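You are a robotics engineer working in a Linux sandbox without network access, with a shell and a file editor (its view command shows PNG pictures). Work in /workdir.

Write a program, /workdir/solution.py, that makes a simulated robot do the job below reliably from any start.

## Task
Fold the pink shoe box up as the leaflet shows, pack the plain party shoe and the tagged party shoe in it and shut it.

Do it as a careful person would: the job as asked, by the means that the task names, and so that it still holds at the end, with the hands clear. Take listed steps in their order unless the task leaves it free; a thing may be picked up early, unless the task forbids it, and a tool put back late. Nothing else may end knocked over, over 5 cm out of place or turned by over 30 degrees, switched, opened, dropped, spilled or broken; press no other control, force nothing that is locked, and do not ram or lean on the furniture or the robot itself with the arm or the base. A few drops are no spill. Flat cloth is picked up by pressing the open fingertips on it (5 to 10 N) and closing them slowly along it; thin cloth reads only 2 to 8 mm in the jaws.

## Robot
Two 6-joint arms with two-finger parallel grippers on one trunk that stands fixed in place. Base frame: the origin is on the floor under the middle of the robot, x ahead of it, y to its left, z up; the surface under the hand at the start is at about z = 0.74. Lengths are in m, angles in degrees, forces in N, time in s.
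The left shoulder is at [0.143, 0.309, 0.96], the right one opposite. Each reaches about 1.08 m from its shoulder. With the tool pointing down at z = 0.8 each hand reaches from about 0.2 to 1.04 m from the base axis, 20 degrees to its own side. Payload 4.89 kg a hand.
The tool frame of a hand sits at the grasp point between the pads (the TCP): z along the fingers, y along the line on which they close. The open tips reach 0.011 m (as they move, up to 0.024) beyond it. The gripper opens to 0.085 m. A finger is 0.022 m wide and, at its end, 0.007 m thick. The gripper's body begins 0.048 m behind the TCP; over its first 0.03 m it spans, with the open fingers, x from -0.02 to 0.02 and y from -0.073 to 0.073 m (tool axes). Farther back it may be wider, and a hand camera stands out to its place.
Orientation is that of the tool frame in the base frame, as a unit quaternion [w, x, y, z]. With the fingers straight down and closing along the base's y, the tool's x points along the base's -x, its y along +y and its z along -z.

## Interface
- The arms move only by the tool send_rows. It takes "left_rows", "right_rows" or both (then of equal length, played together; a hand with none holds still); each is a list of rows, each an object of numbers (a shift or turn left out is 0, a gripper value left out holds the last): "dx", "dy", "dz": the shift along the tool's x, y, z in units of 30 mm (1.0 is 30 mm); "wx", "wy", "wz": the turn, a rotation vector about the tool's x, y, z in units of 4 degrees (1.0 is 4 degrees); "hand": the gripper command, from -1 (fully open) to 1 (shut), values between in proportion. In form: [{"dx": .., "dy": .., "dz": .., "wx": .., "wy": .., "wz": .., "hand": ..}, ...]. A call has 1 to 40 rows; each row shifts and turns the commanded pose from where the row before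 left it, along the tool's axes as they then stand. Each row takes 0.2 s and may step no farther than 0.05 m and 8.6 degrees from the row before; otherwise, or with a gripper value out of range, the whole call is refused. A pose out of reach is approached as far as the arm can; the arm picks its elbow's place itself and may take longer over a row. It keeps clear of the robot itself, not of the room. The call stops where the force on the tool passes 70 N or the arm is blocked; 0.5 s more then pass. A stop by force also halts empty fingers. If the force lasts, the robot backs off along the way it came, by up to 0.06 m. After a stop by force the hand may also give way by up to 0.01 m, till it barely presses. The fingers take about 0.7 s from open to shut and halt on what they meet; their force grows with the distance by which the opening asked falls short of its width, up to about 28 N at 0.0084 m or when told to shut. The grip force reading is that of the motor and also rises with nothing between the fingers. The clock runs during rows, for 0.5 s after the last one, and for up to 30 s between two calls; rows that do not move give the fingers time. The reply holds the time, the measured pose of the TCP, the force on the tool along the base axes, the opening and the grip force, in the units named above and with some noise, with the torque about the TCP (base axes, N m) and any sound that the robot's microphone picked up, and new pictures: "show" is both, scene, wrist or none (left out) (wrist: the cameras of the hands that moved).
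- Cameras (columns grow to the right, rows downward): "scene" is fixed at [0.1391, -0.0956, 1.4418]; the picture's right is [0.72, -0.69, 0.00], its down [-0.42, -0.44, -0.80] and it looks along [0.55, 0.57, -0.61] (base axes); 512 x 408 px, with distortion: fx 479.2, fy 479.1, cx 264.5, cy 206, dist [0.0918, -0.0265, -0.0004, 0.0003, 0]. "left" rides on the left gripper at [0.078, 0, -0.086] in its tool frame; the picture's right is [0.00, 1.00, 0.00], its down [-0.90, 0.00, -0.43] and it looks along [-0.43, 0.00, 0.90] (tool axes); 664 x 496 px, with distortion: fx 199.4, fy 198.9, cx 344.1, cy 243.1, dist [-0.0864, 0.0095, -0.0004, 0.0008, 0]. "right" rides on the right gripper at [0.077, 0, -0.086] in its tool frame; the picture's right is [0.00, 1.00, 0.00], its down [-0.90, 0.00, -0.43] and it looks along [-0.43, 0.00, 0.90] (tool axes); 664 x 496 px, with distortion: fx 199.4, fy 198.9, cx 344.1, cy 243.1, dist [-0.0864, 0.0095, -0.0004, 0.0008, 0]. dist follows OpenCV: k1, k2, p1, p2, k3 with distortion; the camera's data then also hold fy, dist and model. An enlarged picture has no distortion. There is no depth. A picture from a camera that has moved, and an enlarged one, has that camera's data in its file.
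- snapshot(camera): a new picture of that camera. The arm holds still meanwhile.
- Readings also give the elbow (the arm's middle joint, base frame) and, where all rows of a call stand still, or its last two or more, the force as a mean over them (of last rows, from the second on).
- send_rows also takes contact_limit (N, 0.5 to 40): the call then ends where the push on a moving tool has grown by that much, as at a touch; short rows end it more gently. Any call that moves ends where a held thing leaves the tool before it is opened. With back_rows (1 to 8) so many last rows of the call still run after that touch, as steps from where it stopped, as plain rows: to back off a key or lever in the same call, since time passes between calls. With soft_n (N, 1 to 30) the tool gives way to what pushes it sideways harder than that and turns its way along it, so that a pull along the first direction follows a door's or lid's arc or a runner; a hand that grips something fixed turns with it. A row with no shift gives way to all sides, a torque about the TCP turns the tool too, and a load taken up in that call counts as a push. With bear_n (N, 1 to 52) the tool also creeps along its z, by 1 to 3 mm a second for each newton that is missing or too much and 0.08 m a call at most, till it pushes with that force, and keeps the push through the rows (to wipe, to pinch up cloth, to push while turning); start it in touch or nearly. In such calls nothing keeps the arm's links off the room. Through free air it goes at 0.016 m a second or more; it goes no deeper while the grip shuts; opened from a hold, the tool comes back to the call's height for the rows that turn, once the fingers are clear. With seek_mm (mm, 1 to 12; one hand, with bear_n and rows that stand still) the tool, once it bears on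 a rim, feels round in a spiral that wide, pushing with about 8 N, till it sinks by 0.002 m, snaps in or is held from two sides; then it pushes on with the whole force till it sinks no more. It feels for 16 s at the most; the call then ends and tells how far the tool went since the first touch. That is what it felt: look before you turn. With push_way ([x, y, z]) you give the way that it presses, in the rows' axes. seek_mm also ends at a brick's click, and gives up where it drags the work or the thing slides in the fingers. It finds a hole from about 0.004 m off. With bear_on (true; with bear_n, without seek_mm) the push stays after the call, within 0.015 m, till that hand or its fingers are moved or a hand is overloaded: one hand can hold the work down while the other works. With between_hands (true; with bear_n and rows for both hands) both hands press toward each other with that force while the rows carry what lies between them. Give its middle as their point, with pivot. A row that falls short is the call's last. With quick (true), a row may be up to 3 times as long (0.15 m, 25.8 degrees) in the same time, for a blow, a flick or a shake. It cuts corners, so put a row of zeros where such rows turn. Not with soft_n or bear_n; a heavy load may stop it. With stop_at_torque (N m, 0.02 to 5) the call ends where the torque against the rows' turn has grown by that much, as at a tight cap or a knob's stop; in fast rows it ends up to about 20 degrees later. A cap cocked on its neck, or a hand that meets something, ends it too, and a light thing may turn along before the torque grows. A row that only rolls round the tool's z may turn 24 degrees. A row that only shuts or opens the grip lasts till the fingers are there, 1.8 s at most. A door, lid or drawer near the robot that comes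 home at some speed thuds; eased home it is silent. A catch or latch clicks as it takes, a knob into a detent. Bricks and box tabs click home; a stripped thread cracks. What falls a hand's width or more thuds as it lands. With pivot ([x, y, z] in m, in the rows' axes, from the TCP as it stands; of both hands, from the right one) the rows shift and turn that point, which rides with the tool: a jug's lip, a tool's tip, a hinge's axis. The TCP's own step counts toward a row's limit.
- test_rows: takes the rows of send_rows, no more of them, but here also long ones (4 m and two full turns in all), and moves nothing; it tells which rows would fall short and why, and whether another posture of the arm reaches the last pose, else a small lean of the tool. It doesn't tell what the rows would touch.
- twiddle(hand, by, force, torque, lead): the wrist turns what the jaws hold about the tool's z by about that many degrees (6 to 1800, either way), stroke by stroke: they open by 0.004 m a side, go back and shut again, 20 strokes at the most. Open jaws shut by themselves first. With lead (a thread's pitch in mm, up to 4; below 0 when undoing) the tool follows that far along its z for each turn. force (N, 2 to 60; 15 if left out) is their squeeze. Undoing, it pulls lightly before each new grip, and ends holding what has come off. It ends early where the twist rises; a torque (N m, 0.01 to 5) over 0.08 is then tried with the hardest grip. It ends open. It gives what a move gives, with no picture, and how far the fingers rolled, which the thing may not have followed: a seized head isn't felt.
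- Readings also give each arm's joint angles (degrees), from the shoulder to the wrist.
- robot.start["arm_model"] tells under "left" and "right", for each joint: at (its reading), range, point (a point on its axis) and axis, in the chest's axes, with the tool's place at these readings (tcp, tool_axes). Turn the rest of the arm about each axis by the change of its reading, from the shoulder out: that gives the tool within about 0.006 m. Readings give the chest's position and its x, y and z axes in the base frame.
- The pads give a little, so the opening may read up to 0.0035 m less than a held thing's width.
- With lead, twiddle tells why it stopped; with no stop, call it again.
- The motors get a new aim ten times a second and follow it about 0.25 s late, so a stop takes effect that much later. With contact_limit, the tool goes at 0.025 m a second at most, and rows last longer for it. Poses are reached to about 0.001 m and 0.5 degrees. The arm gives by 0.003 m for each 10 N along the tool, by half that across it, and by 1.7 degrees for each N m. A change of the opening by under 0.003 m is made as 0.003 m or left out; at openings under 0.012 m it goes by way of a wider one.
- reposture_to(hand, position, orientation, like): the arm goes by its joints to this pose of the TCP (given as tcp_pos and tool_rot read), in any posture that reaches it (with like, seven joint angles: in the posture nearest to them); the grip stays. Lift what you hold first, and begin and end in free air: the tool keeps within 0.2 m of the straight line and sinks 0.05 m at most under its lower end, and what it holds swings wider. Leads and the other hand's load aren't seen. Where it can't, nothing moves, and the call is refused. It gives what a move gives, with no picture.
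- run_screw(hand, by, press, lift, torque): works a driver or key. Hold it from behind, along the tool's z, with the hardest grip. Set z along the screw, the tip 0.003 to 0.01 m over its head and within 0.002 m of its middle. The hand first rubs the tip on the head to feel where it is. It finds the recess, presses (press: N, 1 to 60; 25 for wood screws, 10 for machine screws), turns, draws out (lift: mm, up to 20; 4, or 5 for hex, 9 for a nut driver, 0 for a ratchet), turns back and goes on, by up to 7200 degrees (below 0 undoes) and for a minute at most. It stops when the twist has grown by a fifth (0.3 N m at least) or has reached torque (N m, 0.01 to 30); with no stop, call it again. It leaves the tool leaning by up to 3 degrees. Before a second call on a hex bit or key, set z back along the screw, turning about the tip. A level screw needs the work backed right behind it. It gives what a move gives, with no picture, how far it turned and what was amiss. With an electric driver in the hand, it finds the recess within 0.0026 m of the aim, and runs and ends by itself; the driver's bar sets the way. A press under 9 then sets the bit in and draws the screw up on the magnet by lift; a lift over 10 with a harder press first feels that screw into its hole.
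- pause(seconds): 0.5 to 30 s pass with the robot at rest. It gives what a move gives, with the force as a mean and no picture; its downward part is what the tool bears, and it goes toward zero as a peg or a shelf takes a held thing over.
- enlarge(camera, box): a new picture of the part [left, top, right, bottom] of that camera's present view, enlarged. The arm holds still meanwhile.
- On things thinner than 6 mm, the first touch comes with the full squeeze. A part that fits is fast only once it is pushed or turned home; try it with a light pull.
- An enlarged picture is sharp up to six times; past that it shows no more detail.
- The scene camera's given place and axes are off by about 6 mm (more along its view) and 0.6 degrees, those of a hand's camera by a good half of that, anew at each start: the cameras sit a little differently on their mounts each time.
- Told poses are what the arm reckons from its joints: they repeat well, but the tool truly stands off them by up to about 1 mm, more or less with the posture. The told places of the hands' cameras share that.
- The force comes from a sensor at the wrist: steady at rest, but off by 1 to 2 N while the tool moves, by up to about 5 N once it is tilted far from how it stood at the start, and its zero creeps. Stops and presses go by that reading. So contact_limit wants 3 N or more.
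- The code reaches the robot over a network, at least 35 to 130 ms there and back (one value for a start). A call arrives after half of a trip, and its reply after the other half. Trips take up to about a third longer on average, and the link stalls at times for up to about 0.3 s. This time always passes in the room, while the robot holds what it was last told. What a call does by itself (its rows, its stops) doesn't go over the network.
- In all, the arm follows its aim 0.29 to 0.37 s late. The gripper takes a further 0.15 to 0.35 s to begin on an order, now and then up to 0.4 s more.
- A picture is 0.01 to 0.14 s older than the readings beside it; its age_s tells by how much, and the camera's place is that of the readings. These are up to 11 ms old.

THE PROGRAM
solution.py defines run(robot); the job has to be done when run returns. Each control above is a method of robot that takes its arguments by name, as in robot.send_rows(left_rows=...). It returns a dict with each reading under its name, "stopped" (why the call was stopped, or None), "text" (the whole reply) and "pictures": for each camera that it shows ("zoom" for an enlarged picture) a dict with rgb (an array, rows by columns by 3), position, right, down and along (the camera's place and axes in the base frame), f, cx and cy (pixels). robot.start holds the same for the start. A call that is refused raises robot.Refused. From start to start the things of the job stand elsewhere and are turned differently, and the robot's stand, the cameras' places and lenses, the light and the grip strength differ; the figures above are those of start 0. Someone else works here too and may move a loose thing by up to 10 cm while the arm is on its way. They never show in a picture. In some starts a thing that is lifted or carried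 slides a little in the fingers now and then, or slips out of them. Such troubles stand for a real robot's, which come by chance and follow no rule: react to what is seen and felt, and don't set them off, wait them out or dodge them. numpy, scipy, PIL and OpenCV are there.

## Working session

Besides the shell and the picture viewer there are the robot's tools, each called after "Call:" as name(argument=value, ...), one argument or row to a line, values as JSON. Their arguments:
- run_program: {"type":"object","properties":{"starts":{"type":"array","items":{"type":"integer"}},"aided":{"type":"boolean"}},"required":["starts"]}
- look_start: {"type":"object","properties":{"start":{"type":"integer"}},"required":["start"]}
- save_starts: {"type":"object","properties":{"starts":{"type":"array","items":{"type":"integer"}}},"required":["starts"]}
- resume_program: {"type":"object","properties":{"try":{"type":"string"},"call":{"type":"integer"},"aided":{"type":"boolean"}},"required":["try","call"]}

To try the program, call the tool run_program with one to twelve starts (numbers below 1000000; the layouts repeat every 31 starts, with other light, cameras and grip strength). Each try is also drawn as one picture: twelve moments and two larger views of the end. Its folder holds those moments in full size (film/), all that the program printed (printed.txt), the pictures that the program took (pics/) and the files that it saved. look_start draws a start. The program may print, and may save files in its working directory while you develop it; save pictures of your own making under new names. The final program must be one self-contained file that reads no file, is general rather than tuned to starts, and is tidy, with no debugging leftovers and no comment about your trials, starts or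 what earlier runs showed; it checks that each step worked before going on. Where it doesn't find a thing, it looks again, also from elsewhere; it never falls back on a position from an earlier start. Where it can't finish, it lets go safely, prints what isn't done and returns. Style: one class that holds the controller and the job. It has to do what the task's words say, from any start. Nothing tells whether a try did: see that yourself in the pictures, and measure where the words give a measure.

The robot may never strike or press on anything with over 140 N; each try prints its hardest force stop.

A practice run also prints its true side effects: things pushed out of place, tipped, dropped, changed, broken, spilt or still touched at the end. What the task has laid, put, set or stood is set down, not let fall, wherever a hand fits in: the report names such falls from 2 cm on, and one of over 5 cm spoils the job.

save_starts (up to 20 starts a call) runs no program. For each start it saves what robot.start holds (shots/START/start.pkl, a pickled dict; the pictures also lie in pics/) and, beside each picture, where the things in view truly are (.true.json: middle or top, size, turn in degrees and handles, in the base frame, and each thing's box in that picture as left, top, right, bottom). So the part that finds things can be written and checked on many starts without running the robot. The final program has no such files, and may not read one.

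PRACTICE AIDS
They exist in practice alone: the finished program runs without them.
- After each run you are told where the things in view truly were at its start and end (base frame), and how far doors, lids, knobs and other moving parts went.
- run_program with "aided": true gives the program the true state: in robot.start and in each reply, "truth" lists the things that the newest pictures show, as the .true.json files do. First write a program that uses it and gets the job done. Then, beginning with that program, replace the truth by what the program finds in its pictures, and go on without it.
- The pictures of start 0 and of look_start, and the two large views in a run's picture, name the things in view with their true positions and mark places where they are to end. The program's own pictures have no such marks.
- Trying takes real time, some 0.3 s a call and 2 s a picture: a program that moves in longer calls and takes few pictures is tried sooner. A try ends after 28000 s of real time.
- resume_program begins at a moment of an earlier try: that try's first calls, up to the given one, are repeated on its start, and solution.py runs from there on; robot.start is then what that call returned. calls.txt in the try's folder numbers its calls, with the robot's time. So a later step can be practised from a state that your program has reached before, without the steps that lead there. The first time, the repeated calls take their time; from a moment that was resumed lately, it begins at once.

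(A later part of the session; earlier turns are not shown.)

Call:
run_program(
  starts=[453,497,498,513,517,518,519,521,522,523,525,527],
)

```text
start 453: the program ran to its end; ended at 700 s after 306 calls; force stops 0; side effects: none; picture: runs/131_start453/film.png
truly, at the start (base frame, m): pink shoe box middle [0.659, -0.015, 0.741], turned -136.0 degrees; plain party shoe middle [0.993, 0.033, 0.76], turned -48.0 degrees; pink shoe box inside top [0.662, -0.018, 0.743], turned -136.0 degrees; tagged party shoe middle [0.654, -0.319, 0.76], turned -45.0 degrees; pink shoe box left front ear middle [0.689, 0.151, 0.741], turned to -0.0 degrees (shut 90.0, open 0.0); pink shoe box front wall middle [0.59, 0.057, 0.741], turned to 0.0 degrees (shut 90.0, open 0.0); pink shoe box left outer wall middle [0.76, 0.082, 0.741], turned to 0.0 degrees (shut 90.0, open 0.0); pink shoe box left wall top middle [0.785, 0.106, 0.741], turned to 0.0 degrees (shut 90.0, open 0.0); pink shoe box right inner wall middle [0.509, -0.16, 0.741], turned to 0.0 degrees (shut 90.0, open 0.0); pink shoe box right wall top middle [0.533, -0.136, 0.741], turned to 0.0 degrees (shut 90.0, open 0.0); pink shoe box left inner wall middle [0.81, 0.13, 0.741], turned to 0.0 degrees (shut 90.0, open 0.0); pink shoe box right front ear middle [0.493, -0.038, 0.741], turned to -0.0 degrees (shut 90.0, open 0.0); pink shoe box right outer wall middle [0.559, -0.112, 0.741], turned to 0.0 degrees (shut 90.0, open 0.0); pink shoe box right back ear middle [0.63, -0.181, 0.741], turned to 0.0 degrees (shut 90.0, open 0.0); pink shoe box left back ear middle [0.826, 0.008, 0.741], turned to 0.0 degrees (shut 90.0, open 0.0); pink shoe box right lid wing middle [0.712, -0.244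, 0.741], turned to 0.0 degrees (shut 90.0, open 0.0)
truly, at the end (base frame, m): pink shoe box right wall top middle [0.599, -0.118, 0.805], turned to 87.5 degrees (shut 90.0, open 0.0); pink shoe box left wall top middle [0.679, 0.077, 0.805], turned to 87.5 degrees (shut 90.0, open 0.0); pink shoe box right lid wing middle [0.601, -0.11, 0.78], turned to 88.3 degrees (shut 90.0, open 0.0); pink shoe box left lid wing middle [0.676, 0.071, 0.78], turned to 87.9 degrees (shut 90.0, open 0.0); pink shoe box right outer wall middle [0.598, -0.121, 0.773], turned to 89.6 degrees (shut 90.0, open 0.0); pink shoe box right inner wall middle [0.601, -0.114, 0.774], turned to 92.6 degrees (shut 90.0, open 0.0); pink shoe box left outer wall middle [0.681, 0.08, 0.773], turned to 89.6 degrees (shut 90.0, open 0.0); pink shoe box left inner wall middle [0.678, 0.074, 0.774], turned to 92.9 degrees (shut 90.0, open 0.0); pink shoe box lid middle [0.64, -0.02, 0.803], turned to 89.8 degrees (shut 90.0, open 0.0); pink shoe box tuck flap middle [0.578, 0.005, 0.774], turned to 89.8 degrees (shut 90.0, open 0.0); pink shoe box front wall middle [0.575, 0.006, 0.773], turned to 89.2 degrees (shut 90.0, open 0.0); pink shoe box back wall middle [0.703, -0.046, 0.773], turned to 91.2 degrees (shut 90.0, open 0.0); steel shank middle [0.557, -0.524, 0.779], turned 135.0 degrees
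truly, parts that move: pink shoe box left front ear turns from 90 (shut) to 0 (open) degrees: -0 at the start, -46.8 to 160 on the way, 89.6 at the end; pink shoe box front wall turns from 90 (shut) to 0 (open) degrees: 0 at the start, 0 to 151.5 on the way, 89.2 at the end; pink shoe box left outer wall turns from 90 (shut) to 0 (open) degrees: 0 at the start, 0 to 90.5 on the way, 89.6 at the end; pink shoe box left wall top turns from 90 (shut) to 0 (open) degrees: 0 at the start, -0.8 to 91.8 on the way, 87.5 at the end; pink shoe box right inner wall turns from 90 (shut) to 0 (open) degrees: 0 at the start, 0 to 127.5 on the way, 92.6 at the end; pink shoe box right wall top turns from 90 (shut) to 0 (open) degrees: 0 at the start, 0 to 91.8 on the way, 87.5 at the end; pink shoe box left inner wall turns from 90 (shut) to 0 (open) degrees: 0 at the start, 0 to 134.5 on the way, 92.9 at the end; pink shoe box right front ear turns from 90 (shut) to 0 (open) degrees: -0 at the start, -46.8 to 154.9 on the way, 89.6 at the end
The box is folded, packed and shut.

start 497: the program ran to its end; ended at 840 s after 398 calls; force stops 1, the hardest at 70 N; side effects: none; picture: runs/131_start497/film.png
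truly, at the start (base frame, m): pink shoe box middle [0.676, -0.088, 0.741], turned -108.0 degrees; plain party shoe middle [1.01, -0.06, 0.76], turned -57.0 degrees; pink shoe box inside top [0.68, -0.089, 0.743], turned -108.0 degrees; tagged party shoe middle [0.654, -0.376, 0.76], turned -24.0 degrees; pink shoe box left front ear middle [0.625, 0.073, 0.741], turned to -0.0 degrees (shut 90.0, open 0.0); pink shoe box front wall middle [0.581, -0.056, 0.741], turned to 0.0 degrees (shut 90.0, open 0.0); pink shoe box left wall top middle [0.732, 0.078, 0.741], turned to 0.0 degrees (shut 90.0, open 0.0); pink shoe box left outer wall middle [0.72, 0.045, 0.741], turned to 0.0 degrees (shut 90.0, open 0.0); pink shoe box left inner wall middle [0.742, 0.111, 0.741], turned to 0.0 degrees (shut 90.0, open 0.0); pink shoe box right inner wall middle [0.61, -0.286, 0.741], turned to 0.0 degrees (shut 90.0, open 0.0); pink shoe box right wall top middle [0.621, -0.254, 0.741], turned to 0.0 degrees (shut 90.0, open 0.0); pink shoe box right outer wall middle [0.632, -0.221, 0.741], turned to 0.0 degrees (shut 90.0, open 0.0); pink shoe box right front ear middle [0.539, -0.185, 0.741], turned to -0.0 degrees (shut 90.0, open 0.0); pink shoe box right back ear middle [0.727, -0.248, 0.741], turned to 0.0 degrees (shut 90.0, open 0.0); pink shoe box left back ear middle [0.813, 0.01, 0.741], turned to 0.0 degrees (shut 90.0, open 0.0); steel shank middle [0.557, -0.595, 0.779], turned 135.0 degrees
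truly, at the end (base frame, m): pink shoe box right wall top middle [0.61, -0.173, 0.805], turned to 88.4 degrees (shut 90.0, open 0.0); pink shoe box left wall top middle [0.692, 0.021, 0.805], turned to 87.5 degrees (shut 90.0, open 0.0); pink shoe box right lid wing middle [0.612, -0.166, 0.779], turned to 88.3 degrees (shut 90.0, open 0.0); pink shoe box left lid wing middle [0.688, 0.015, 0.779], turned to 87.9 degrees (shut 90.0, open 0.0); pink shoe box right outer wall middle [0.609, -0.176, 0.773], turned to 89.6 degrees (shut 90.0, open 0.0); pink shoe box left outer wall middle [0.693, 0.024, 0.773], turned to 89.6 degrees (shut 90.0, open 0.0); pink shoe box right inner wall middle [0.612, -0.17, 0.774], turned to 91.7 degrees (shut 90.0, open 0.0); pink shoe box left inner wall middle [0.69, 0.018, 0.774], turned to 92.9 degrees (shut 90.0, open 0.0); pink shoe box lid middle [0.651, -0.076, 0.803], turned to 90.1 degrees (shut 90.0, open 0.0); pink shoe box tuck flap middle [0.59, -0.051, 0.773], turned to 89.5 degrees (shut 90.0, open 0.0); pink shoe box front wall middle [0.587, -0.049, 0.773], turned to 89.1 degrees (shut 90.0, open 0.0); pink shoe box back wall middle [0.714, -0.103, 0.773], turned to 91.2 degrees (shut 90.0, open 0.0); steel shank middle [0.557, -0.595, 0.779], turned 135.0 degrees
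truly, parts that move: pink shoe box left front ear turns from 90 (shut) to 0 (open) degrees: -0 at the start, -50.3 to 157.8 on the way, 89.6 at the end; pink shoe box front wall turns from 90 (shut) to 0 (open) degrees: 0 at the start, 0 to 152.5 on the way, 89.1 at the end; pink shoe box left wall top turns from 90 (shut) to 0 (open) degrees: 0 at the start, -0.7 to 91.8 on the way, 87.5 at the end; pink shoe box left outer wall turns from 90 (shut) to 0 (open) degrees: 0 at the start, -0.1 to 90.5 on the way, 89.6 at the end; pink shoe box left inner wall turns from 90 (shut) to 0 (open) degrees: 0 at the start, 0 to 134.3 on the way, 92.9 at the end; pink shoe box right inner wall turns from 90 (shut) to 0 (open) degrees: 0 at the start, 0 to 125.6 on the way, 91.7 at the end; pink shoe box right wall top turns from 90 (shut) to 0 (open) degrees: 0 at the start, 0 to 92.4 on the way, 88.4 at the end; pink shoe box right outer wall turns from 90 (shut) to 0 (open) degrees: 0 at the start, -0.1 to 90.4 on the way, 89.6 at the end
The box is folded, packed and shut.

start 498: the program ran to its end; ended at 766 s after 328 calls; force stops 0; side effects: none; picture: runs/131_start498/film.png
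truly, at the start (base frame, m): pink shoe box middle [0.627, -0.085, 0.741], turned -129.0 degrees; plain party shoe middle [0.966, -0.059, 0.76], turned -65.0 degrees; pink shoe box inside top [0.631, -0.087, 0.743], turned -129.0 degrees; tagged party shoe middle [0.564, -0.384, 0.76], turned -53.0 degrees; pink shoe box right lid wing middle [0.706, -0.306, 0.741], turned to 0.0 degrees (shut 90.0, open 0.0); pink shoe box right back ear middle [0.618, -0.253, 0.741], turned to 0.0 degrees (shut 90.0, open 0.0); pink shoe box right inner wall middle [0.494, -0.246, 0.741], turned to 0.0 degrees (shut 90.0, open 0.0); pink shoe box right wall top middle [0.516, -0.22, 0.741], turned to 0.0 degrees (shut 90.0, open 0.0); pink shoe box right outer wall middle [0.538, -0.193, 0.741], turned to 0.0 degrees (shut 90.0, open 0.0); leaflet middle [0.93, -0.394, 0.873], turned -137.0 degrees; pink shoe box lid middle [0.781, -0.211, 0.741], turned to -0.0 degrees (shut 90.0, open 0.0); steel shank middle [0.486, -0.595, 0.779], turned 135.0 degrees; pink shoe box tuck flap middle [0.855, -0.272, 0.741], turned to -0.0 degrees (shut 90.0, open 0.0); pink shoe box back wall middle [0.705, -0.149, 0.741], turned to -0.0 degrees (shut 90.0, open 0.0); pink shoe box left front ear middle [0.637, 0.083, 0.741], turned to -0.0 degrees (shut 90.0, open 0.0); pink shoe box front wall middle [0.55, -0.021, 0.741], turned to 0.0 degrees (shut 90.0, open 0.0)
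truly, at the end (base frame, m): pink shoe box right wall top middle [0.575, -0.146, 0.805], turned to 86.3 degrees (shut 90.0, open 0.0); pink shoe box left wall top middle [0.653, 0.05, 0.805], turned to 87.4 degrees (shut 90.0, open 0.0); pink shoe box right lid wing middle [0.577, -0.138, 0.779], turned to 88.7 degrees (shut 90.0, open 0.0); pink shoe box left lid wing middle [0.649, 0.043, 0.779], turned to 87.9 degrees (shut 90.0, open 0.0); pink shoe box right outer wall middle [0.574, -0.149, 0.773], turned to 89.6 degrees (shut 90.0, open 0.0); pink shoe box right inner wall middle [0.577, -0.142, 0.774], turned to 93.4 degrees (shut 90.0, open 0.0); pink shoe box left outer wall middle [0.654, 0.053, 0.773], turned to 89.6 degrees (shut 90.0, open 0.0); pink shoe box left inner wall middle [0.652, 0.047, 0.774], turned to 93.0 degrees (shut 90.0, open 0.0); pink shoe box lid middle [0.614, -0.048, 0.803], turned to 90.2 degrees (shut 90.0, open 0.0); pink shoe box tuck flap middle [0.552, -0.023, 0.773], turned to 89.4 degrees (shut 90.0, open 0.0); pink shoe box front wall middle [0.55, -0.022, 0.773], turned to 89.2 degrees (shut 90.0, open 0.0); pink shoe box back wall middle [0.678, -0.073, 0.773], turned to 91.2 degrees (shut 90.0, open 0.0)
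truly, parts that move: pink shoe box right lid wing turns from 90 (shut) to 0 (open) degrees: 0 at the start, -0.1 to 94.9 on the way, 88.7 at the end; pink shoe box right back ear turns from 90 (shut) to 0 (open) degrees: 0 at the start, -61 to 152.6 on the way, 89.6 at the end; pink shoe box right inner wall turns from 90 (shut) to 0 (open) degrees: 0 at the start, 0 to 124.1 on the way, 93.4 at the end; pink shoe box right wall top turns from 90 (shut) to 0 (open) degrees: 0 at the start, 0 to 90.4 on the way, 86.3 at the end; pink shoe box right outer wall turns from 90 (shut) to 0 (open) degrees: 0 at the start, -0.1 to 90.6 on the way, 89.6 at the end; pink shoe box lid turns from 90 (shut) to 0 (open) degrees: -0 at the start, -3.8 to 90.2 on the way, 90.2 at the end; pink shoe box tuck flap turns from 90 (shut) to 0 (open) degrees: -0 at the start, -1.4 to 118.2 on the way, 89.4 at the end; pink shoe box back wall turns from 90 (shut) to 0 (open) degrees: -0 at the start, -0.3 to 156.8 on the way, 91.2 at the end
The box is folded, packed and shut.

start 513: the program ran to its end; ended at 774 s after 339 calls; force stops 0; side effects: none; picture: runs/131_start513/film.png
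truly, at the start (base frame, m): pink shoe box middle [0.71, 0.009, 0.741], turned -141.0 degrees; plain party shoe middle [1.001, -0.032, 0.76], turned -38.0 degrees; pink shoe box inside top [0.712, 0.006, 0.743], turned -141.0 degrees; tagged party shoe middle [0.686, -0.334, 0.76], turned -64.0 degrees; pink shoe box front wall middle [0.647, 0.087, 0.741], turned to 0.0 degrees (shut 90.0, open 0.0); pink shoe box right front ear middle [0.542, 0.001, 0.741], turned to -0.0 degrees (shut 90.0, open 0.0); pink shoe box right lid wing middle [0.742, -0.223, 0.741], turned to 0.0 degrees (shut 90.0, open 0.0); pink shoe box right back ear middle [0.666, -0.154, 0.741], turned to 0.0 degrees (shut 90.0, open 0.0); pink shoe box right outer wall middle [0.601, -0.079, 0.741], turned to 0.0 degrees (shut 90.0, open 0.0); steel shank middle [0.557, -0.524, 0.779], turned 135.0 degrees; pink shoe box left front ear middle [0.753, 0.172, 0.741], turned to -0.0 degrees (shut 90.0, open 0.0); pink shoe box right inner wall middle [0.547, -0.122, 0.741], turned to 0.0 degrees (shut 90.0, open 0.0); pink shoe box right wall top middle [0.574, -0.101, 0.741], turned to 0.0 degrees (shut 90.0, open 0.0); leather sole middle [0.473, -0.552, 0.782], turned 135.0 degrees; pink shoe box left outer wall middle [0.819, 0.097, 0.741], turned to 0.0 degrees (shut 90.0, open 0.0); sole rest middle [0.491, -0.534, 0.77], turned 135.0 degrees
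truly, at the end (base frame, m): pink shoe box right wall top middle [0.564, -0.157, 0.805], turned to 86.9 degrees (shut 90.0, open 0.0); pink shoe box left wall top middle [0.641, 0.039, 0.805], turned to 85.8 degrees (shut 90.0, open 0.0); pink shoe box right lid wing middle [0.565, -0.149, 0.78], turned to 88.8 degrees (shut 90.0, open 0.0); pink shoe box left lid wing middle [0.637, 0.033, 0.78], turned to 87.9 degrees (shut 90.0, open 0.0); pink shoe box right outer wall middle [0.562, -0.16, 0.773], turned to 89.6 degrees (shut 90.0, open 0.0); pink shoe box right inner wall middle [0.565, -0.153, 0.774], turned to 92.5 degrees (shut 90.0, open 0.0); pink shoe box left outer wall middle [0.643, 0.042, 0.773], turned to 89.6 degrees (shut 90.0, open 0.0); pink shoe box left inner wall middle [0.64, 0.036, 0.774], turned to 94.5 degrees (shut 90.0, open 0.0); pink shoe box lid middle [0.603, -0.059, 0.804], turned to 89.6 degrees (shut 90.0, open 0.0); pink shoe box tuck flap middle [0.541, -0.034, 0.774], turned to 90.0 degrees (shut 90.0, open 0.0); pink shoe box front wall middle [0.538, -0.033, 0.773], turned to 89.2 degrees (shut 90.0, open 0.0); pink shoe box back wall middle [0.666, -0.084, 0.773], turned to 91.2 degrees (shut 90.0, open 0.0); steel shank middle [0.557, -0.524, 0.779], turned 135.0 degrees; leather sole middle [0.473, -0.552, 0.782], turned 135.0 degrees; sole rest middle [0.491, -0.534, 0.77], turned 135.0 degrees
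truly, parts that move: pink shoe box front wall turns from 90 (shut) to 0 (open) degrees: 0 at the start, 0 to 151.4 on the way, 89.2 at the end; pink shoe box right front ear turns from 90 (shut) to 0 (open) degrees: -0 at the start, -46.2 to 156.2 on the way, 89.6 at the end; pink shoe box right lid wing turns from 90 (shut) to 0 (open) degrees: 0 at the start, 0 to 95.4 on the way, 88.8 at the end; pink shoe box right back ear turns from 90 (shut) to 0 (open) degrees: 0 at the start, -63 to 153.5 on the way, 89.6 at the end; pink shoe box right outer wall turns from 90 (shut) to 0 (open) degrees: 0 at the start, -0.1 to 90.6 on the way, 89.6 at the end; pink shoe box left front ear turns from 90 (shut) to 0 (open) degrees: -0 at the start, -46.2 to 159.7 on the way, 89.6 at the end; pink shoe box right inner wall turns from 90 (shut) to 0 (open) degrees: 0 at the start, 0 to 125.8 on the way, 92.5 at the end; pink shoe box right wall top turns from 90 (shut) to 0 (open) degrees: 0 at the start, 0 to 90.8 on the way, 86.9 at the end
The box is folded, packed and shut.

start 517: the program ran to its end; ended at 804 s after 358 calls; force stops 0; side effects: none; picture: runs/131_start517/film.png
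truly, at the start (base frame, m): pink shoe box middle [0.682, -0.166, 0.741], turned -128.0 degrees; plain party shoe middle [0.994, -0.123, 0.76], turned -45.0 degrees; pink shoe box inside top [0.686, -0.168, 0.743], turned -128.0 degrees; tagged party shoe middle [0.669, -0.493, 0.76], turned -51.0 degrees; pink shoe box right inner wall middle [0.554, -0.331, 0.741], turned to 0.0 degrees (shut 90.0, open 0.0); pink shoe box left front ear middle [0.687, 0.002, 0.741], turned to -0.0 degrees (shut 90.0, open 0.0); pink shoe box right wall top middle [0.575, -0.304, 0.741], turned to 0.0 degrees (shut 90.0, open 0.0); steel shank middle [0.557, -0.666, 0.779], turned 135.0 degrees; pink shoe box right outer wall middle [0.597, -0.277, 0.741], turned to 0.0 degrees (shut 90.0, open 0.0); leather sole middle [0.473, -0.693, 0.782], turned 135.0 degrees; pink shoe box right back ear middle [0.678, -0.334, 0.741], turned to 0.0 degrees (shut 90.0, open 0.0); pink shoe box front wall middle [0.603, -0.104, 0.741], turned to 0.0 degrees (shut 90.0, open 0.0); sole rest middle [0.491, -0.675, 0.77], turned 135.0 degrees; pink shoe box left outer wall middle [0.768, -0.055, 0.741], turned to 0.0 degrees (shut 90.0, open 0.0); pink shoe box left wall top middle [0.79, -0.028, 0.741], turned to 0.0 degrees (shut 90.0, open 0.0); pink shoe box right front ear middle [0.521, -0.213, 0.741], turned to -0.0 degrees (shut 90.0, open 0.0)
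truly, at the end (base frame, m): pink shoe box right wall top middle [0.647, -0.213, 0.805], turned to 84.6 degrees (shut 90.0, open 0.0); pink shoe box left wall top middle [0.726, -0.018, 0.805], turned to 84.2 degrees (shut 90.0, open 0.0); pink shoe box right lid wing middle [0.649, -0.205, 0.779], turned to 88.8 degrees (shut 90.0, open 0.0); pink shoe box left lid wing middle [0.723, -0.024, 0.779], turned to 88.0 degrees (shut 90.0, open 0.0); pink shoe box right outer wall middle [0.645, -0.216, 0.773], turned to 89.6 degrees (shut 90.0, open 0.0); pink shoe box right inner wall middle [0.648, -0.209, 0.774], turned to 94.9 degrees (shut 90.0, open 0.0); pink shoe box left outer wall middle [0.728, -0.015, 0.773], turned to 89.6 degrees (shut 90.0, open 0.0); pink shoe box left inner wall middle [0.725, -0.021, 0.774], turned to 96.1 degrees (shut 90.0, open 0.0); pink shoe box lid middle [0.687, -0.115, 0.803], turned to 90.4 degrees (shut 90.0, open 0.0); pink shoe box tuck flap middle [0.625, -0.09, 0.773], turned to 89.2 degrees (shut 90.0, open 0.0); pink shoe box front wall middle [0.622, -0.089, 0.773], turned to 89.2 degrees (shut 90.0, open 0.0); pink shoe box back wall middle [0.75, -0.141, 0.773], turned to 91.1 degrees (shut 90.0, open 0.0)
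truly, parts that move: pink shoe box right inner wall turns from 90 (shut) to 0 (open) degrees: 0 at the start, 0 to 125 on the way, 94.9 at the end; pink shoe box left front ear turns from 90 (shut) to 0 (open) degrees: -0 at the start, -44 to 159.8 on the way, 89.6 at the end; pink shoe box right wall top turns from 90 (shut) to 0 (open) degrees: 0 at the start, 0 to 88.4 on the way, 84.6 at the end; pink shoe box right outer wall turns from 90 (shut) to 0 (open) degrees: 0 at the start, -0.1 to 90.5 on the way, 89.6 at the end; pink shoe box right back ear turns from 90 (shut) to 0 (open) degrees: 0 at the start, -60.8 to 153.2 on the way, 89.6 at the end; pink shoe box front wall turns from 90 (shut) to 0 (open) degrees: 0 at the start, 0 to 150.8 on the way, 89.2 at the end; pink shoe box left outer wall turns from 90 (shut) to 0 (open) degrees: 0 at the start, -0.1 to 90.5 on the way, 89.6 at the end; pink shoe box left wall top turns from 90 (shut) to 0 (open) degrees: 0 at the start, -0.8 to 88.6 on the way, 84.2 at the end
The box is folded, packed and shut.

start 518: the program ran to its end; ended at 719 s after 314 calls; force stops 0; side effects: none; picture: runs/131_start518/film.png
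truly, at the start (base frame, m): pink shoe box middle [0.641, -0.012, 0.741], turned -116.0 degrees; plain party shoe middle [0.952, 0.031, 0.76], turned -40.0 degrees; pink shoe box inside top [0.644, -0.013, 0.743], turned -116.0 degrees; tagged party shoe middle [0.544, -0.31, 0.76], turned -61.0 degrees; pink shoe box left front ear middle [0.611, 0.154, 0.741], turned to -0.0 degrees (shut 90.0, open 0.0); pink shoe box front wall middle [0.551, 0.032, 0.741], turned to 0.0 degrees (shut 90.0, open 0.0); pink shoe box left outer wall middle [0.702, 0.115, 0.741], turned to 0.0 degrees (shut 90.0, open 0.0); pink shoe box left wall top middle [0.717, 0.146, 0.741], turned to 0.0 degrees (shut 90.0, open 0.0); pink shoe box left inner wall middle [0.732, 0.177, 0.741], turned to 0.0 degrees (shut 90.0, open 0.0); pink shoe box right inner wall middle [0.55, -0.2, 0.741], turned to 0.0 degrees (shut 90.0, open 0.0); steel shank middle [0.486, -0.524, 0.779], turned 135.0 degrees; pink shoe box right wall top middle [0.565, -0.169, 0.741], turned to 0.0 degrees (shut 90.0, open 0.0); pink shoe box left back ear middle [0.789, 0.068, 0.741], turned to 0.0 degrees (shut 90.0, open 0.0); leather sole middle [0.403, -0.552, 0.782], turned 135.0 degrees; pink shoe box right back ear middle [0.671, -0.177, 0.741], turned to 0.0 degrees (shut 90.0, open 0.0); pink shoe box right outer wall middle [0.58, -0.138, 0.741], turned to 0.0 degrees (shut 90.0, open 0.0)
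truly, at the end (base frame, m): pink shoe box right wall top middle [0.567, -0.124, 0.805], turned to 86.2 degrees (shut 90.0, open 0.0); pink shoe box left wall top middle [0.646, 0.071, 0.805], turned to 86.5 degrees (shut 90.0, open 0.0); pink shoe box right lid wing middle [0.569, -0.117, 0.779], turned to 88.1 degrees (shut 90.0, open 0.0); pink shoe box left lid wing middle [0.642, 0.064, 0.779], turned to 87.9 degrees (shut 90.0, open 0.0); pink shoe box right outer wall middle [0.566, -0.127, 0.773], turned to 89.6 degrees (shut 90.0, open 0.0); pink shoe box right inner wall middle [0.568, -0.121, 0.774], turned to 94.0 degrees (shut 90.0, open 0.0); pink shoe box left outer wall middle [0.647, 0.074, 0.773], turned to 89.6 degrees (shut 90.0, open 0.0); pink shoe box left inner wall middle [0.645, 0.068, 0.774], turned to 93.9 degrees (shut 90.0, open 0.0); pink shoe box lid middle [0.607, -0.027, 0.803], turned to 90.5 degrees (shut 90.0, open 0.0); pink shoe box front wall middle [0.542, -0.001, 0.773], turned to 89.2 degrees (shut 90.0, open 0.0); pink shoe box tuck flap middle [0.545, -0.002, 0.772], turned to 89.1 degrees (shut 90.0, open 0.0); pink shoe box back wall middle [0.67, -0.052, 0.773], turned to 91.1 degrees (shut 90.0, open 0.0); steel shank middle [0.486, -0.524, 0.779], turned 135.0 degrees
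truly, parts that move: pink shoe box left front ear turns from 90 (shut) to 0 (open) degrees: -0 at the start, -54.5 to 158.6 on the way, 89.6 at the end; pink shoe box front wall turns from 90 (shut) to 0 (open) degrees: 0 at the start, 0 to 153.7 on the way, 89.2 at the end; pink shoe box left outer wall turns from 90 (shut) to 0 (open) degrees: 0 at the start, 0 to 90.5 on the way, 89.6 at the end; pink shoe box left wall top turns from 90 (shut) to 0 (open) degrees: 0 at the start, -0.8 to 91.8 on the way, 86.5 at the end; pink shoe box left inner wall turns from 90 (shut) to 0 (open) degrees: 0 at the start, 0 to 132.8 on the way, 93.9 at the end; pink shoe box right inner wall turns from 90 (shut) to 0 (open) degrees: 0 at the start, 0 to 128.5 on the way, 94 at the end; pink shoe box right wall top turns from 90 (shut) to 0 (open) degrees: 0 at the start, 0 to 91 on the way, 86.2 at the end; pink shoe box left back ear turns from 90 (shut) to 0 (open) degrees: 0 at the start, -63.4 to 157.9 on the way, 89.6 at the end
The box is folded, packed and shut.

start 519: the program ran to its end; ended at 755 s after 327 calls; force stops 0; side effects: none; picture: runs/131_start519/film.png
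truly, at the start (base frame, m): pink shoe box middle [0.607, -0.049, 0.741], turned -131.0 degrees; plain party shoe middle [0.951, -0.077, 0.76], turned -49.0 degrees; pink shoe box inside top [0.61, -0.051, 0.743], turned -131.0 degrees; tagged party shoe middle [0.625, -0.38, 0.76], turned -27.0 degrees; pink shoe box left front ear middle [0.622, 0.119, 0.741], turned to -0.0 degrees (shut 90.0, open 0.0); leaflet middle [0.896, -0.443, 0.873], turned -134.0 degrees; pink shoe box right lid wing middle [0.68, -0.272, 0.741], turned to 0.0 degrees (shut 90.0, open 0.0); pink shoe box front wall middle [0.532, 0.017, 0.741], turned to 0.0 degrees (shut 90.0, open 0.0); pink shoe box right back ear middle [0.593, -0.216, 0.741], turned to 0.0 degrees (shut 90.0, open 0.0); pink shoe box left outer wall middle [0.699, 0.057, 0.741], turned to 0.0 degrees (shut 90.0, open 0.0); pink shoe box left wall top middle [0.722, 0.083, 0.741], turned to 0.0 degrees (shut 90.0, open 0.0); pink shoe box left inner wall middle [0.745, 0.109, 0.741], turned to 0.0 degrees (shut 90.0, open 0.0); pink shoe box tuck flap middle [0.829, -0.242, 0.741], turned to -0.0 degrees (shut 90.0, open 0.0); pink shoe box lid middle [0.758, -0.18, 0.741], turned to -0.0 degrees (shut 90.0, open 0.0); steel shank middle [0.486, -0.595, 0.779], turned 135.0 degrees; pink shoe box right front ear middle [0.443, -0.086, 0.741], turned to -0.0 degrees (shut 90.0, open 0.0)
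truly, at the end (base frame, m): pink shoe box right wall top middle [0.577, -0.136, 0.805], turned to 84.6 degrees (shut 90.0, open 0.0); pink shoe box left wall top middle [0.657, 0.059, 0.805], turned to 88.3 degrees (shut 90.0, open 0.0); pink shoe box right lid wing middle [0.579, -0.128, 0.78], turned to 88.7 degrees (shut 90.0, open 0.0); pink shoe box left lid wing middle [0.653, 0.053, 0.78], turned to 87.9 degrees (shut 90.0, open 0.0); pink shoe box right outer wall middle [0.576, -0.139, 0.773], turned to 89.6 degrees (shut 90.0, open 0.0); pink shoe box right inner wall middle [0.579, -0.132, 0.774], turned to 95.0 degrees (shut 90.0, open 0.0); pink shoe box left outer wall middle [0.658, 0.062, 0.773], turned to 89.6 degrees (shut 90.0, open 0.0); pink shoe box left inner wall middle [0.655, 0.056, 0.774], turned to 92.1 degrees (shut 90.0, open 0.0); pink shoe box lid middle [0.617, -0.038, 0.803], turned to 89.8 degrees (shut 90.0, open 0.0); pink shoe box tuck flap middle [0.555, -0.013, 0.774], turned to 89.8 degrees (shut 90.0, open 0.0); pink shoe box front wall middle [0.553, -0.012, 0.773], turned to 89.1 degrees (shut 90.0, open 0.0)
truly, parts that move: pink shoe box left front ear turns from 90 (shut) to 0 (open) degrees: -0 at the start, -47.9 to 159.9 on the way, 89.6 at the end; pink shoe box right lid wing turns from 90 (shut) to 0 (open) degrees: 0 at the start, 0 to 94.5 on the way, 88.7 at the end; pink shoe box front wall turns from 90 (shut) to 0 (open) degrees: 0 at the start, 0 to 151.8 on the way, 89.1 at the end; pink shoe box right back ear turns from 90 (shut) to 0 (open) degrees: 0 at the start, -60.6 to 158.7 on the way, 89.6 at the end; pink shoe box left outer wall turns from 90 (shut) to 0 (open) degrees: 0 at the start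, -0.1 to 90.6 on the way, 89.6 at the end; pink shoe box left wall top turns from 90 (shut) to 0 (open) degrees: 0 at the start, -0.8 to 92.4 on the way, 88.3 at the end; pink shoe box left inner wall turns from 90 (shut) to 0 (open) degrees: 0 at the start, 0 to 132.4 on the way, 92.1 at the end; pink shoe box tuck flap turns from 90 (shut) to 0 (open) degrees: -0 at the start, -1.3 to 118.7 on the way, 89.8 at the end
The box is folded, packed and shut.

start 521: the program ran to its end; ended at 709 s after 315 calls; force stops 0; side effects: none; picture: runs/131_start521/film.png
truly, at the start (base frame, m): pink shoe box middle [0.64, 0.016, 0.741], turned -122.0 degrees; plain party shoe middle [0.904, 0.117, 0.76], turned -75.0 degrees; pink shoe box inside top [0.643, 0.013, 0.743], turned -122.0 degrees; tagged party shoe middle [0.595, -0.338, 0.76], turned -53.0 degrees; pink shoe box left front ear middle [0.629, 0.184, 0.741], turned to -0.0 degrees (shut 90.0, open 0.0); pink shoe box left wall top middle [0.733, 0.163, 0.741], turned to 0.0 degrees (shut 90.0, open 0.0); pink shoe box left outer wall middle [0.715, 0.134, 0.741], turned to 0.0 degrees (shut 90.0, open 0.0); pink shoe box left inner wall middle [0.752, 0.192, 0.741], turned to 0.0 degrees (shut 90.0, open 0.0); pink shoe box front wall middle [0.555, 0.069, 0.741], turned to 0.0 degrees (shut 90.0, open 0.0); pink shoe box right inner wall middle [0.528, -0.161, 0.741], turned to 0.0 degrees (shut 90.0, open 0.0); pink shoe box right wall top middle [0.546, -0.132, 0.741], turned to 0.0 degrees (shut 90.0, open 0.0); pink shoe box right back ear middle [0.651, -0.153, 0.741], turned to 0.0 degrees (shut 90.0, open 0.0); pink shoe box right outer wall middle [0.565, -0.103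, 0.741], turned to 0.0 degrees (shut 90.0, open 0.0); pink shoe box right lid wing middle [0.745, -0.194, 0.741], turned to 0.0 degrees (shut 90.0, open 0.0); steel shank middle [0.486, -0.524, 0.779], turned 135.0 degrees; pink shoe box left back ear middle [0.796, 0.077, 0.741], turned to 0.0 degrees (shut 90.0, open 0.0)
truly, at the end (base frame, m): pink shoe box right wall top middle [0.566, -0.125, 0.805], turned to 86.2 degrees (shut 90.0, open 0.0); pink shoe box left wall top middle [0.645, 0.07, 0.805], turned to 85.8 degrees (shut 90.0, open 0.0); pink shoe box right lid wing middle [0.568, -0.117, 0.779], turned to 88.8 degrees (shut 90.0, open 0.0); pink shoe box left lid wing middle [0.641, 0.064, 0.779], turned to 87.9 degrees (shut 90.0, open 0.0); pink shoe box right outer wall middle [0.564, -0.128, 0.773], turned to 89.6 degrees (shut 90.0, open 0.0); pink shoe box right inner wall middle [0.567, -0.121, 0.774], turned to 93.3 degrees (shut 90.0, open 0.0); pink shoe box left outer wall middle [0.646, 0.073, 0.773], turned to 89.6 degrees (shut 90.0, open 0.0); pink shoe box left inner wall middle [0.644, 0.067, 0.774], turned to 94.6 degrees (shut 90.0, open 0.0); pink shoe box lid middle [0.605, -0.027, 0.802], turned to 90.5 degrees (shut 90.0, open 0.0); pink shoe box front wall middle [0.541, -0.001, 0.773], turned to 89.2 degrees (shut 90.0, open 0.0); pink shoe box tuck flap middle [0.544, -0.002, 0.772], turned to 89.1 degrees (shut 90.0, open 0.0); pink shoe box back wall middle [0.669, -0.053, 0.773], turned to 91.2 degrees (shut 90.0, open 0.0); steel shank middle [0.486, -0.524, 0.779], turned 135.0 degrees
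truly, parts that move: pink shoe box left front ear turns from 90 (shut) to 0 (open) degrees: -0 at the start, -49.7 to 161.2 on the way, 89.6 at the end; pink shoe box left wall top turns from 90 (shut) to 0 (open) degrees: 0 at the start, -0.7 to 90.6 on the way, 85.8 at the end; pink shoe box left outer wall turns from 90 (shut) to 0 (open) degrees: 0 at the start, 0 to 90.5 on the way, 89.6 at the end; pink shoe box left inner wall turns from 90 (shut) to 0 (open) degrees: 0 at the start, 0 to 132.1 on the way, 94.6 at the end; pink shoe box front wall turns from 90 (shut) to 0 (open) degrees: 0 at the start, 0 to 152.3 on the way, 89.2 at the end; pink shoe box right inner wall turns from 90 (shut) to 0 (open) degrees: 0 at the start, 0 to 124.5 on the way, 93.3 at the end; pink shoe box right wall top turns from 90 (shut) to 0 (open) degrees: 0 at the start, 0 to 89.9 on the way, 86.2 at the end; pink shoe box right back ear turns from 90 (shut) to 0 (open) degrees: 0 at the start, -61.7 to 153 on the way, 89.6 at the end
The box is folded, packed and shut.

start 522: the program ran to its end; ended at 761 s after 330 calls; force stops 0; side effects: none; picture: runs/131_start522/film.png
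truly, at the start (base frame, m): pink shoe box middle [0.691, 0.025, 0.741], turned -169.0 degrees; plain party shoe middle [0.985, 0.082, 0.76], turned -78.0 degrees; pink shoe box inside top [0.692, 0.021, 0.743], turned -169.0 degrees; tagged party shoe middle [0.621, -0.328, 0.76], turned -58.0 degrees; pink shoe box right lid wing middle [0.61, -0.195, 0.741], turned to 0.0 degrees (shut 90.0, open 0.0); pink shoe box tuck flap middle [0.746, -0.264, 0.741], turned to -0.0 degrees (shut 90.0, open 0.0); pink shoe box lid middle [0.728, -0.171, 0.741], turned to -0.0 degrees (shut 90.0, open 0.0); pink shoe box right back ear middle [0.576, -0.097, 0.741], turned to 0.0 degrees (shut 90.0, open 0.0); pink shoe box front wall middle [0.673, 0.124, 0.741], turned to 0.0 degrees (shut 90.0, open 0.0); pink shoe box back wall middle [0.71, -0.074, 0.741], turned to -0.0 degrees (shut 90.0, open 0.0); pink shoe box right front ear middle [0.539, 0.098, 0.741], turned to -0.0 degrees (shut 90.0, open 0.0); pink shoe box left front ear middle [0.807, 0.148, 0.741], turned to -0.0 degrees (shut 90.0, open 0.0); pink shoe box right outer wall middle [0.554, -0.001, 0.741], turned to 0.0 degrees (shut 90.0, open 0.0); pink shoe box left lid wing middle [0.847, -0.15, 0.741], turned to 0.0 degrees (shut 90.0, open 0.0); pink shoe box right wall top middle [0.52, -0.007, 0.741], turned to 0.0 degrees (shut 90.0, open 0.0); steel shank middle [0.557, -0.524, 0.779], turned 135.0 degrees
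truly, at the end (base frame, m): pink shoe box right wall top middle [0.585, -0.129, 0.805], turned to 85.3 degrees (shut 90.0, open 0.0); pink shoe box left wall top middle [0.668, 0.064, 0.805], turned to 86.9 degrees (shut 90.0, open 0.0); pink shoe box right lid wing middle [0.587, -0.122, 0.78], turned to 87.9 degrees (shut 90.0, open 0.0); pink shoe box left lid wing middle [0.664, 0.058, 0.78], turned to 87.9 degrees (shut 90.0, open 0.0); pink shoe box right outer wall middle [0.584, -0.133, 0.773], turned to 89.6 degrees (shut 90.0, open 0.0); pink shoe box right inner wall middle [0.587, -0.127, 0.774], turned to 95.1 degrees (shut 90.0, open 0.0); pink shoe box left outer wall middle [0.669, 0.067, 0.773], turned to 89.6 degrees (shut 90.0, open 0.0); pink shoe box left inner wall middle [0.666, 0.061, 0.774], turned to 93.5 degrees (shut 90.0, open 0.0); pink shoe box lid middle [0.627, -0.033, 0.803], turned to 89.8 degrees (shut 90.0, open 0.0); pink shoe box tuck flap middle [0.565, -0.007, 0.774], turned to 89.9 degrees (shut 90.0, open 0.0); pink shoe box front wall middle [0.563, -0.006, 0.773], turned to 89.2 degrees (shut 90.0, open 0.0); pink shoe box back wall middle [0.689, -0.059, 0.773], turned to 91.2 degrees (shut 90.0, open 0.0); steel shank middle [0.557, -0.524, 0.779], turned 135.0 degrees; leather sole middle [0.473, -0.552, 0.782], turned 135.0 degrees
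truly, parts that move: pink shoe box right lid wing turns from 90 (shut) to 0 (open) degrees: 0 at the start, -0.4 to 93.9 on the way, 87.9 at the end; pink shoe box tuck flap turns from 90 (shut) to 0 (open) degrees: -0 at the start, -1.4 to 119.3 on the way, 89.9 at the end; pink shoe box lid turns from 90 (shut) to 0 (open) degrees: -0 at the start, -8.1 to 89.8 on the way, 89.8 at the end; pink shoe box right back ear turns from 90 (shut) to 0 (open) degrees: 0 at the start, -69.1 to 156.2 on the way, 89.6 at the end; pink shoe box front wall turns from 90 (shut) to 0 (open) degrees: 0 at the start, 0 to 153.3 on the way, 89.2 at the end; pink shoe box back wall turns from 90 (shut) to 0 (open) degrees: -0 at the start, -0.4 to 159.3 on the way, 91.2 at the end; pink shoe box right front ear turns from 90 (shut) to 0 (open) degrees: -0 at the start, -53.2 to 157 on the way, 89.6 at the end; pink shoe box left front ear turns from 90 (shut) to 0 (open) degrees: -0 at the start, -53.2 to 159.5 on the way, 89.6 at the end
The box is folded, packed and shut.

start 523: the program ran to its end; ended at 804 s after 339 calls; force stops 0; side effects: none; picture: runs/131_start523/film.png
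truly, at the start (base frame, m): pink shoe box middle [0.696, 0.103, 0.741], turned -147.0 degrees; plain party shoe middle [0.988, 0.101, 0.76], turned -72.0 degrees; pink shoe box inside top [0.698, 0.099, 0.743], turned -147.0 degrees; tagged party shoe middle [0.662, -0.257, 0.76], turned -12.0 degrees; pink shoe box front wall middle [0.642, 0.187, 0.741], turned to 0.0 degrees (shut 90.0, open 0.0); pink shoe box right front ear middle [0.528, 0.113, 0.741], turned to -0.0 degrees (shut 90.0, open 0.0); pink shoe box left front ear middle [0.757, 0.26, 0.741], turned to -0.0 degrees (shut 90.0, open 0.0); pink shoe box right back ear middle [0.635, -0.054, 0.741], turned to 0.0 degrees (shut 90.0, open 0.0); steel shank middle [0.557, -0.454, 0.779], turned 135.0 degrees; pink shoe box right lid wing middle [0.703, -0.132, 0.741], turned to 0.0 degrees (shut 90.0, open 0.0); pink shoe box right inner wall middle [0.52, -0.01, 0.741], turned to 0.0 degrees (shut 90.0, open 0.0); leather sole middle [0.473, -0.481, 0.782], turned 135.0 degrees; pink shoe box right outer wall middle [0.578, 0.027, 0.741], turned to 0.0 degrees (shut 90.0, open 0.0); pink shoe box right wall top middle [0.549, 0.008, 0.741], turned to 0.0 degrees (shut 90.0, open 0.0); sole rest middle [0.491, -0.463, 0.77], turned 135.0 degrees; pink shoe box left outer wall middle [0.814, 0.178, 0.741], turned to 0.0 degrees (shut 90.0, open 0.0)
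truly, at the end (base frame, m): pink shoe box right wall top middle [0.565, -0.122, 0.805], turned to 89.2 degrees (shut 90.0, open 0.0); pink shoe box left wall top middle [0.646, 0.073, 0.805], turned to 85.6 degrees (shut 90.0, open 0.0); pink shoe box right lid wing middle [0.567, -0.114, 0.779], turned to 88.5 degrees (shut 90.0, open 0.0); pink shoe box left lid wing middle [0.642, 0.066, 0.779], turned to 87.9 degrees (shut 90.0, open 0.0); pink shoe box right outer wall middle [0.564, -0.125, 0.773], turned to 89.6 degrees (shut 90.0, open 0.0); pink shoe box right inner wall middle [0.566, -0.118, 0.774], turned to 90.6 degrees (shut 90.0, open 0.0); pink shoe box left outer wall middle [0.647, 0.076, 0.773], turned to 89.6 degrees (shut 90.0, open 0.0); pink shoe box left inner wall middle [0.644, 0.07, 0.774], turned to 94.8 degrees (shut 90.0, open 0.0); pink shoe box lid middle [0.605, -0.024, 0.803], turned to 90.0 degrees (shut 90.0, open 0.0); pink shoe box tuck flap middle [0.544, 0.001, 0.773], turned to 89.6 degrees (shut 90.0, open 0.0); pink shoe box front wall middle [0.541, 0.002, 0.773], turned to 89.1 degrees (shut 90.0, open 0.0); pink shoe box back wall middle [0.668, -0.051, 0.773], turned to 91.2 degrees (shut 90.0, open 0.0); steel shank middle [0.557, -0.454, 0.779], turned 135.0 degrees; leather sole middle [0.473, -0.481, 0.782], turned 135.0 degrees; sole rest middle [0.491, -0.463, 0.77], turned 135.0 degrees
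truly, parts that move: pink shoe box front wall turns from 90 (shut) to 0 (open) degrees: 0 at the start, 0 to 152.4 on the way, 89.1 at the end; pink shoe box right front ear turns from 90 (shut) to 0 (open) degrees: -0 at the start, -49.9 to 156.5 on the way, 89.6 at the end; pink shoe box left front ear turns from 90 (shut) to 0 (open) degrees: -0 at the start, -49.9 to 157.9 on the way, 89.6 at the end; pink shoe box right back ear turns from 90 (shut) to 0 (open) degrees: 0 at the start, -60.7 to 153.8 on the way, 89.6 at the end; pink shoe box right lid wing turns from 90 (shut) to 0 (open) degrees: 0 at the start, 0 to 95.6 on the way, 88.5 at the end; pink shoe box right inner wall turns from 90 (shut) to 0 (open) degrees: 0 at the start, 0 to 125.7 on the way, 90.6 at the end; pink shoe box right outer wall turns from 90 (shut) to 0 (open) degrees: 0 at the start, 0 to 90.8 on the way, 89.6 at the end; pink shoe box right wall top turns from 90 (shut) to 0 (open) degrees: 0 at the start, 0 to 93.7 on the way, 89.2 at the end
The box is folded, packed and shut.

start 525: the program ran to its end; ended at 785 s after 331 calls; force stops 0; side effects: none; picture: runs/131_start525/film.png
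truly, at the start (base frame, m): pink shoe box middle [0.727, -0.081, 0.741], turned -125.0 degrees; plain party shoe middle [0.982, 0.027, 0.76], turned -74.0 degrees; pink shoe box inside top [0.73, -0.083, 0.743], turned -125.0 degrees; tagged party shoe middle [0.55, -0.35, 0.76], turned -29.0 degrees; pink shoe box right inner wall middle [0.606, -0.251, 0.741], turned to 0.0 degrees (shut 90.0, open 0.0); pink shoe box right wall top middle [0.626, -0.223, 0.741], turned to 0.0 degrees (shut 90.0, open 0.0); pink shoe box front wall middle [0.645, -0.023, 0.741], turned to 0.0 degrees (shut 90.0, open 0.0); pink shoe box left front ear middle [0.725, 0.088, 0.741], turned to -0.0 degrees (shut 90.0, open 0.0); leather sole middle [0.474, -0.622, 0.782], turned 135.0 degrees; pink shoe box right outer wall middle [0.646, -0.195, 0.741], turned to 0.0 degrees (shut 90.0, open 0.0); steel shank middle [0.557, -0.595, 0.779], turned 135.0 degrees; pink shoe box right front ear middle [0.567, -0.134, 0.741], turned to -0.0 degrees (shut 90.0, open 0.0); sole rest middle [0.491, -0.605, 0.77], turned 135.0 degrees; pink shoe box right back ear middle [0.729, -0.249, 0.741], turned to 0.0 degrees (shut 90.0, open 0.0); pink shoe box left outer wall middle [0.808, 0.034, 0.741], turned to 0.0 degrees (shut 90.0, open 0.0); pink shoe box left wall top middle [0.828, 0.062, 0.741], turned to 0.0 degrees (shut 90.0, open 0.0)
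truly, at the end (base frame, m): pink shoe box middle [0.684, -0.053, 0.741], turned -113.0 degrees; pink shoe box right wall top middle [0.643, -0.15, 0.805], turned to 86.1 degrees (shut 90.0, open 0.0); pink shoe box left wall top middle [0.725, 0.043, 0.805], turned to 86.1 degrees (shut 90.0, open 0.0); pink shoe box right lid wing middle [0.645, -0.143, 0.779], turned to 87.9 degrees (shut 90.0, open 0.0); pink shoe box right outer wall middle [0.641, -0.153, 0.773], turned to 89.6 degrees (shut 90.0, open 0.0); pink shoe box right inner wall middle [0.644, -0.147, 0.774], turned to 94.3 degrees (shut 90.0, open 0.0); pink shoe box left lid wing middle [0.722, 0.037, 0.779], turned to 87.9 degrees (shut 90.0, open 0.0); pink shoe box left outer wall middle [0.727, 0.047, 0.773], turned to 89.6 degrees (shut 90.0, open 0.0); pink shoe box left inner wall middle [0.724, 0.041, 0.774], turned to 94.3 degrees (shut 90.0, open 0.0); pink shoe box lid middle [0.684, -0.053, 0.802], turned to 90.7 degrees (shut 90.0, open 0.0); pink shoe box front wall middle [0.62, -0.026, 0.773], turned to 89.2 degrees (shut 90.0, open 0.0); pink shoe box tuck flap middle [0.623, -0.027, 0.772], turned to 89.0 degrees (shut 90.0, open 0.0); pink shoe box back wall middle [0.747, -0.08, 0.773], turned to 91.2 degrees (shut 90.0, open 0.0)
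truly, parts that move: pink shoe box right inner wall turns from 90 (shut) to 0 (open) degrees: 0 at the start, 0 to 129.9 on the way, 94.3 at the end; pink shoe box right wall top turns from 90 (shut) to 0 (open) degrees: 0 at the start, 0 to 91.4 on the way, 86.1 at the end; pink shoe box front wall turns from 90 (shut) to 0 (open) degrees: 0 at the start, 0 to 152.7 on the way, 89.2 at the end; pink shoe box left front ear turns from 90 (shut) to 0 (open) degrees: -0 at the start, -50.9 to 158.7 on the way, 89.6 at the end; pink shoe box right outer wall turns from 90 (shut) to 0 (open) degrees: 0 at the start, -0.1 to 90.5 on the way, 89.6 at the end; pink shoe box right front ear turns from 90 (shut) to 0 (open) degrees: -0 at the start, -50.9 to 157.6 on the way, 89.6 at the end; pink shoe box right back ear turns from 90 (shut) to 0 (open) degrees: 0 at the start, -66.7 to 157.9 on the way, 89.6 at the end; pink shoe box left outer wall turns from 90 (shut) to 0 (open) degrees: 0 at the start, -0.1 to 90.6 on the way, 89.6 at the end
The box is folded, packed and shut.

start 527: the program ran to its end; ended at 807 s after 342 calls; force stops 0; side effects: none; picture: runs/131_start527/film.png
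truly, at the start (base frame, m): pink shoe box middle [0.549, 0.478, 0.741], turned -88.0 degrees; plain party shoe middle [0.742, 0.73, 0.76], turned 25.0 degrees; pink shoe box inside top [0.553, 0.478, 0.743], turned -88.0 degrees; tagged party shoe middle [0.647, 0.184, 0.76], turned 17.0 degrees; leather sole middle [0.775, -0.055, 0.782], turned 180.0 degrees; pink shoe box left front ear middle [0.444, 0.61, 0.741], turned to -0.0 degrees (shut 90.0, open 0.0); sole rest middle [0.775, -0.03, 0.77], turned -180.0 degrees; unsoled court shoe middle [0.775, -0.179, 0.83], turned -180.0 degrees; steel shank middle [0.815, 0.023, 0.779], turned 180.0 degrees; pink shoe box left inner wall middle [0.541, 0.687, 0.741], turned to 0.0 degrees (shut 90.0, open 0.0); pink shoe box right inner wall middle [0.557, 0.269, 0.741], turned to 0.0 degrees (shut 90.0, open 0.0); pink shoe box left wall top middle [0.542, 0.652, 0.741], turned to 0.0 degrees (shut 90.0, open 0.0); pink shoe box left outer wall middle [0.543, 0.618, 0.741], turned to 0.0 degrees (shut 90.0, open 0.0); pink shoe box right wall top middle [0.555, 0.303, 0.741], turned to 0.0 degrees (shut 90.0, open 0.0); pink shoe box front wall middle [0.448, 0.474, 0.741], turned to 0.0 degrees (shut 90.0, open 0.0); pink shoe box right outer wall middle [0.554, 0.338, 0.741], turned to 0.0 degrees (shut 90.0, open 0.0)
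truly, at the end (base frame, m): pink shoe box right wall top middle [0.602, 0.148, 0.805], turned to 87.4 degrees (shut 90.0, open 0.0); pink shoe box left wall top middle [0.696, 0.336, 0.805], turned to 84.8 degrees (shut 90.0, open 0.0); pink shoe box right lid wing middle [0.604, 0.155, 0.78], turned to 88.4 degrees (shut 90.0, open 0.0); pink shoe box left lid wing middle [0.691, 0.331, 0.78], turned to 87.9 degrees (shut 90.0, open 0.0); pink shoe box right outer wall middle [0.6, 0.145, 0.773], turned to 89.6 degrees (shut 90.0, open 0.0); pink shoe box right inner wall middle [0.604, 0.151, 0.774], turned to 92.5 degrees (shut 90.0, open 0.0); pink shoe box left outer wall middle [0.697, 0.339, 0.773], turned to 89.6 degrees (shut 90.0, open 0.0); pink shoe box left inner wall middle [0.694, 0.334, 0.774], turned to 95.5 degrees (shut 90.0, open 0.0); pink shoe box lid middle [0.649, 0.242, 0.803], turned to 89.8 degrees (shut 90.0, open 0.0); pink shoe box tuck flap middle [0.589, 0.272, 0.774], turned to 89.9 degrees (shut 90.0, open 0.0); pink shoe box front wall middle [0.587, 0.273, 0.773], turned to 89.2 degrees (shut 90.0, open 0.0); pink shoe box back wall middle [0.71, 0.212, 0.773], turned to 91.1 degrees (shut 90.0, open 0.0); leather sole middle [0.775, -0.055, 0.782], turned 180.0 degrees; steel shank middle [0.815, 0.023, 0.779], turned 180.0 degrees; sole rest middle [0.775, -0.03, 0.77], turned -180.0 degrees; leaflet middle [0.987, 0.513, 0.873], turned -87.0 degrees
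truly, parts that move: pink shoe box left front ear turns from 90 (shut) to 0 (open) degrees: -0 at the start, -36.6 to 156.4 on the way, 89.6 at the end; pink shoe box left inner wall turns from 90 (shut) to 0 (open) degrees: 0 at the start, 0 to 132.4 on the way, 95.5 at the end; pink shoe box right inner wall turns from 90 (shut) to 0 (open) degrees: 0 at the start, 0 to 121.4 on the way, 92.5 at the end; pink shoe box left wall top turns from 90 (shut) to 0 (open) degrees: 0 at the start, -0.7 to 89.7 on the way, 84.8 at the end; pink shoe box left outer wall turns from 90 (shut) to 0 (open) degrees: 0 at the start, -0.1 to 90.5 on the way, 89.6 at the end; pink shoe box right wall top turns from 90 (shut) to 0 (open) degrees: 0 at the start, 0 to 91.9 on the way, 87.4 at the end; pink shoe box front wall turns from 90 (shut) to 0 (open) degrees: 0 at the start, 0 to 148.9 on the way, 89.2 at the end; pink shoe box right outer wall turns from 90 (shut) to 0 (open) degrees: 0 at the start, 0 to 91.5 on the way, 89.6 at the end
The box is folded, packed and shut.
```

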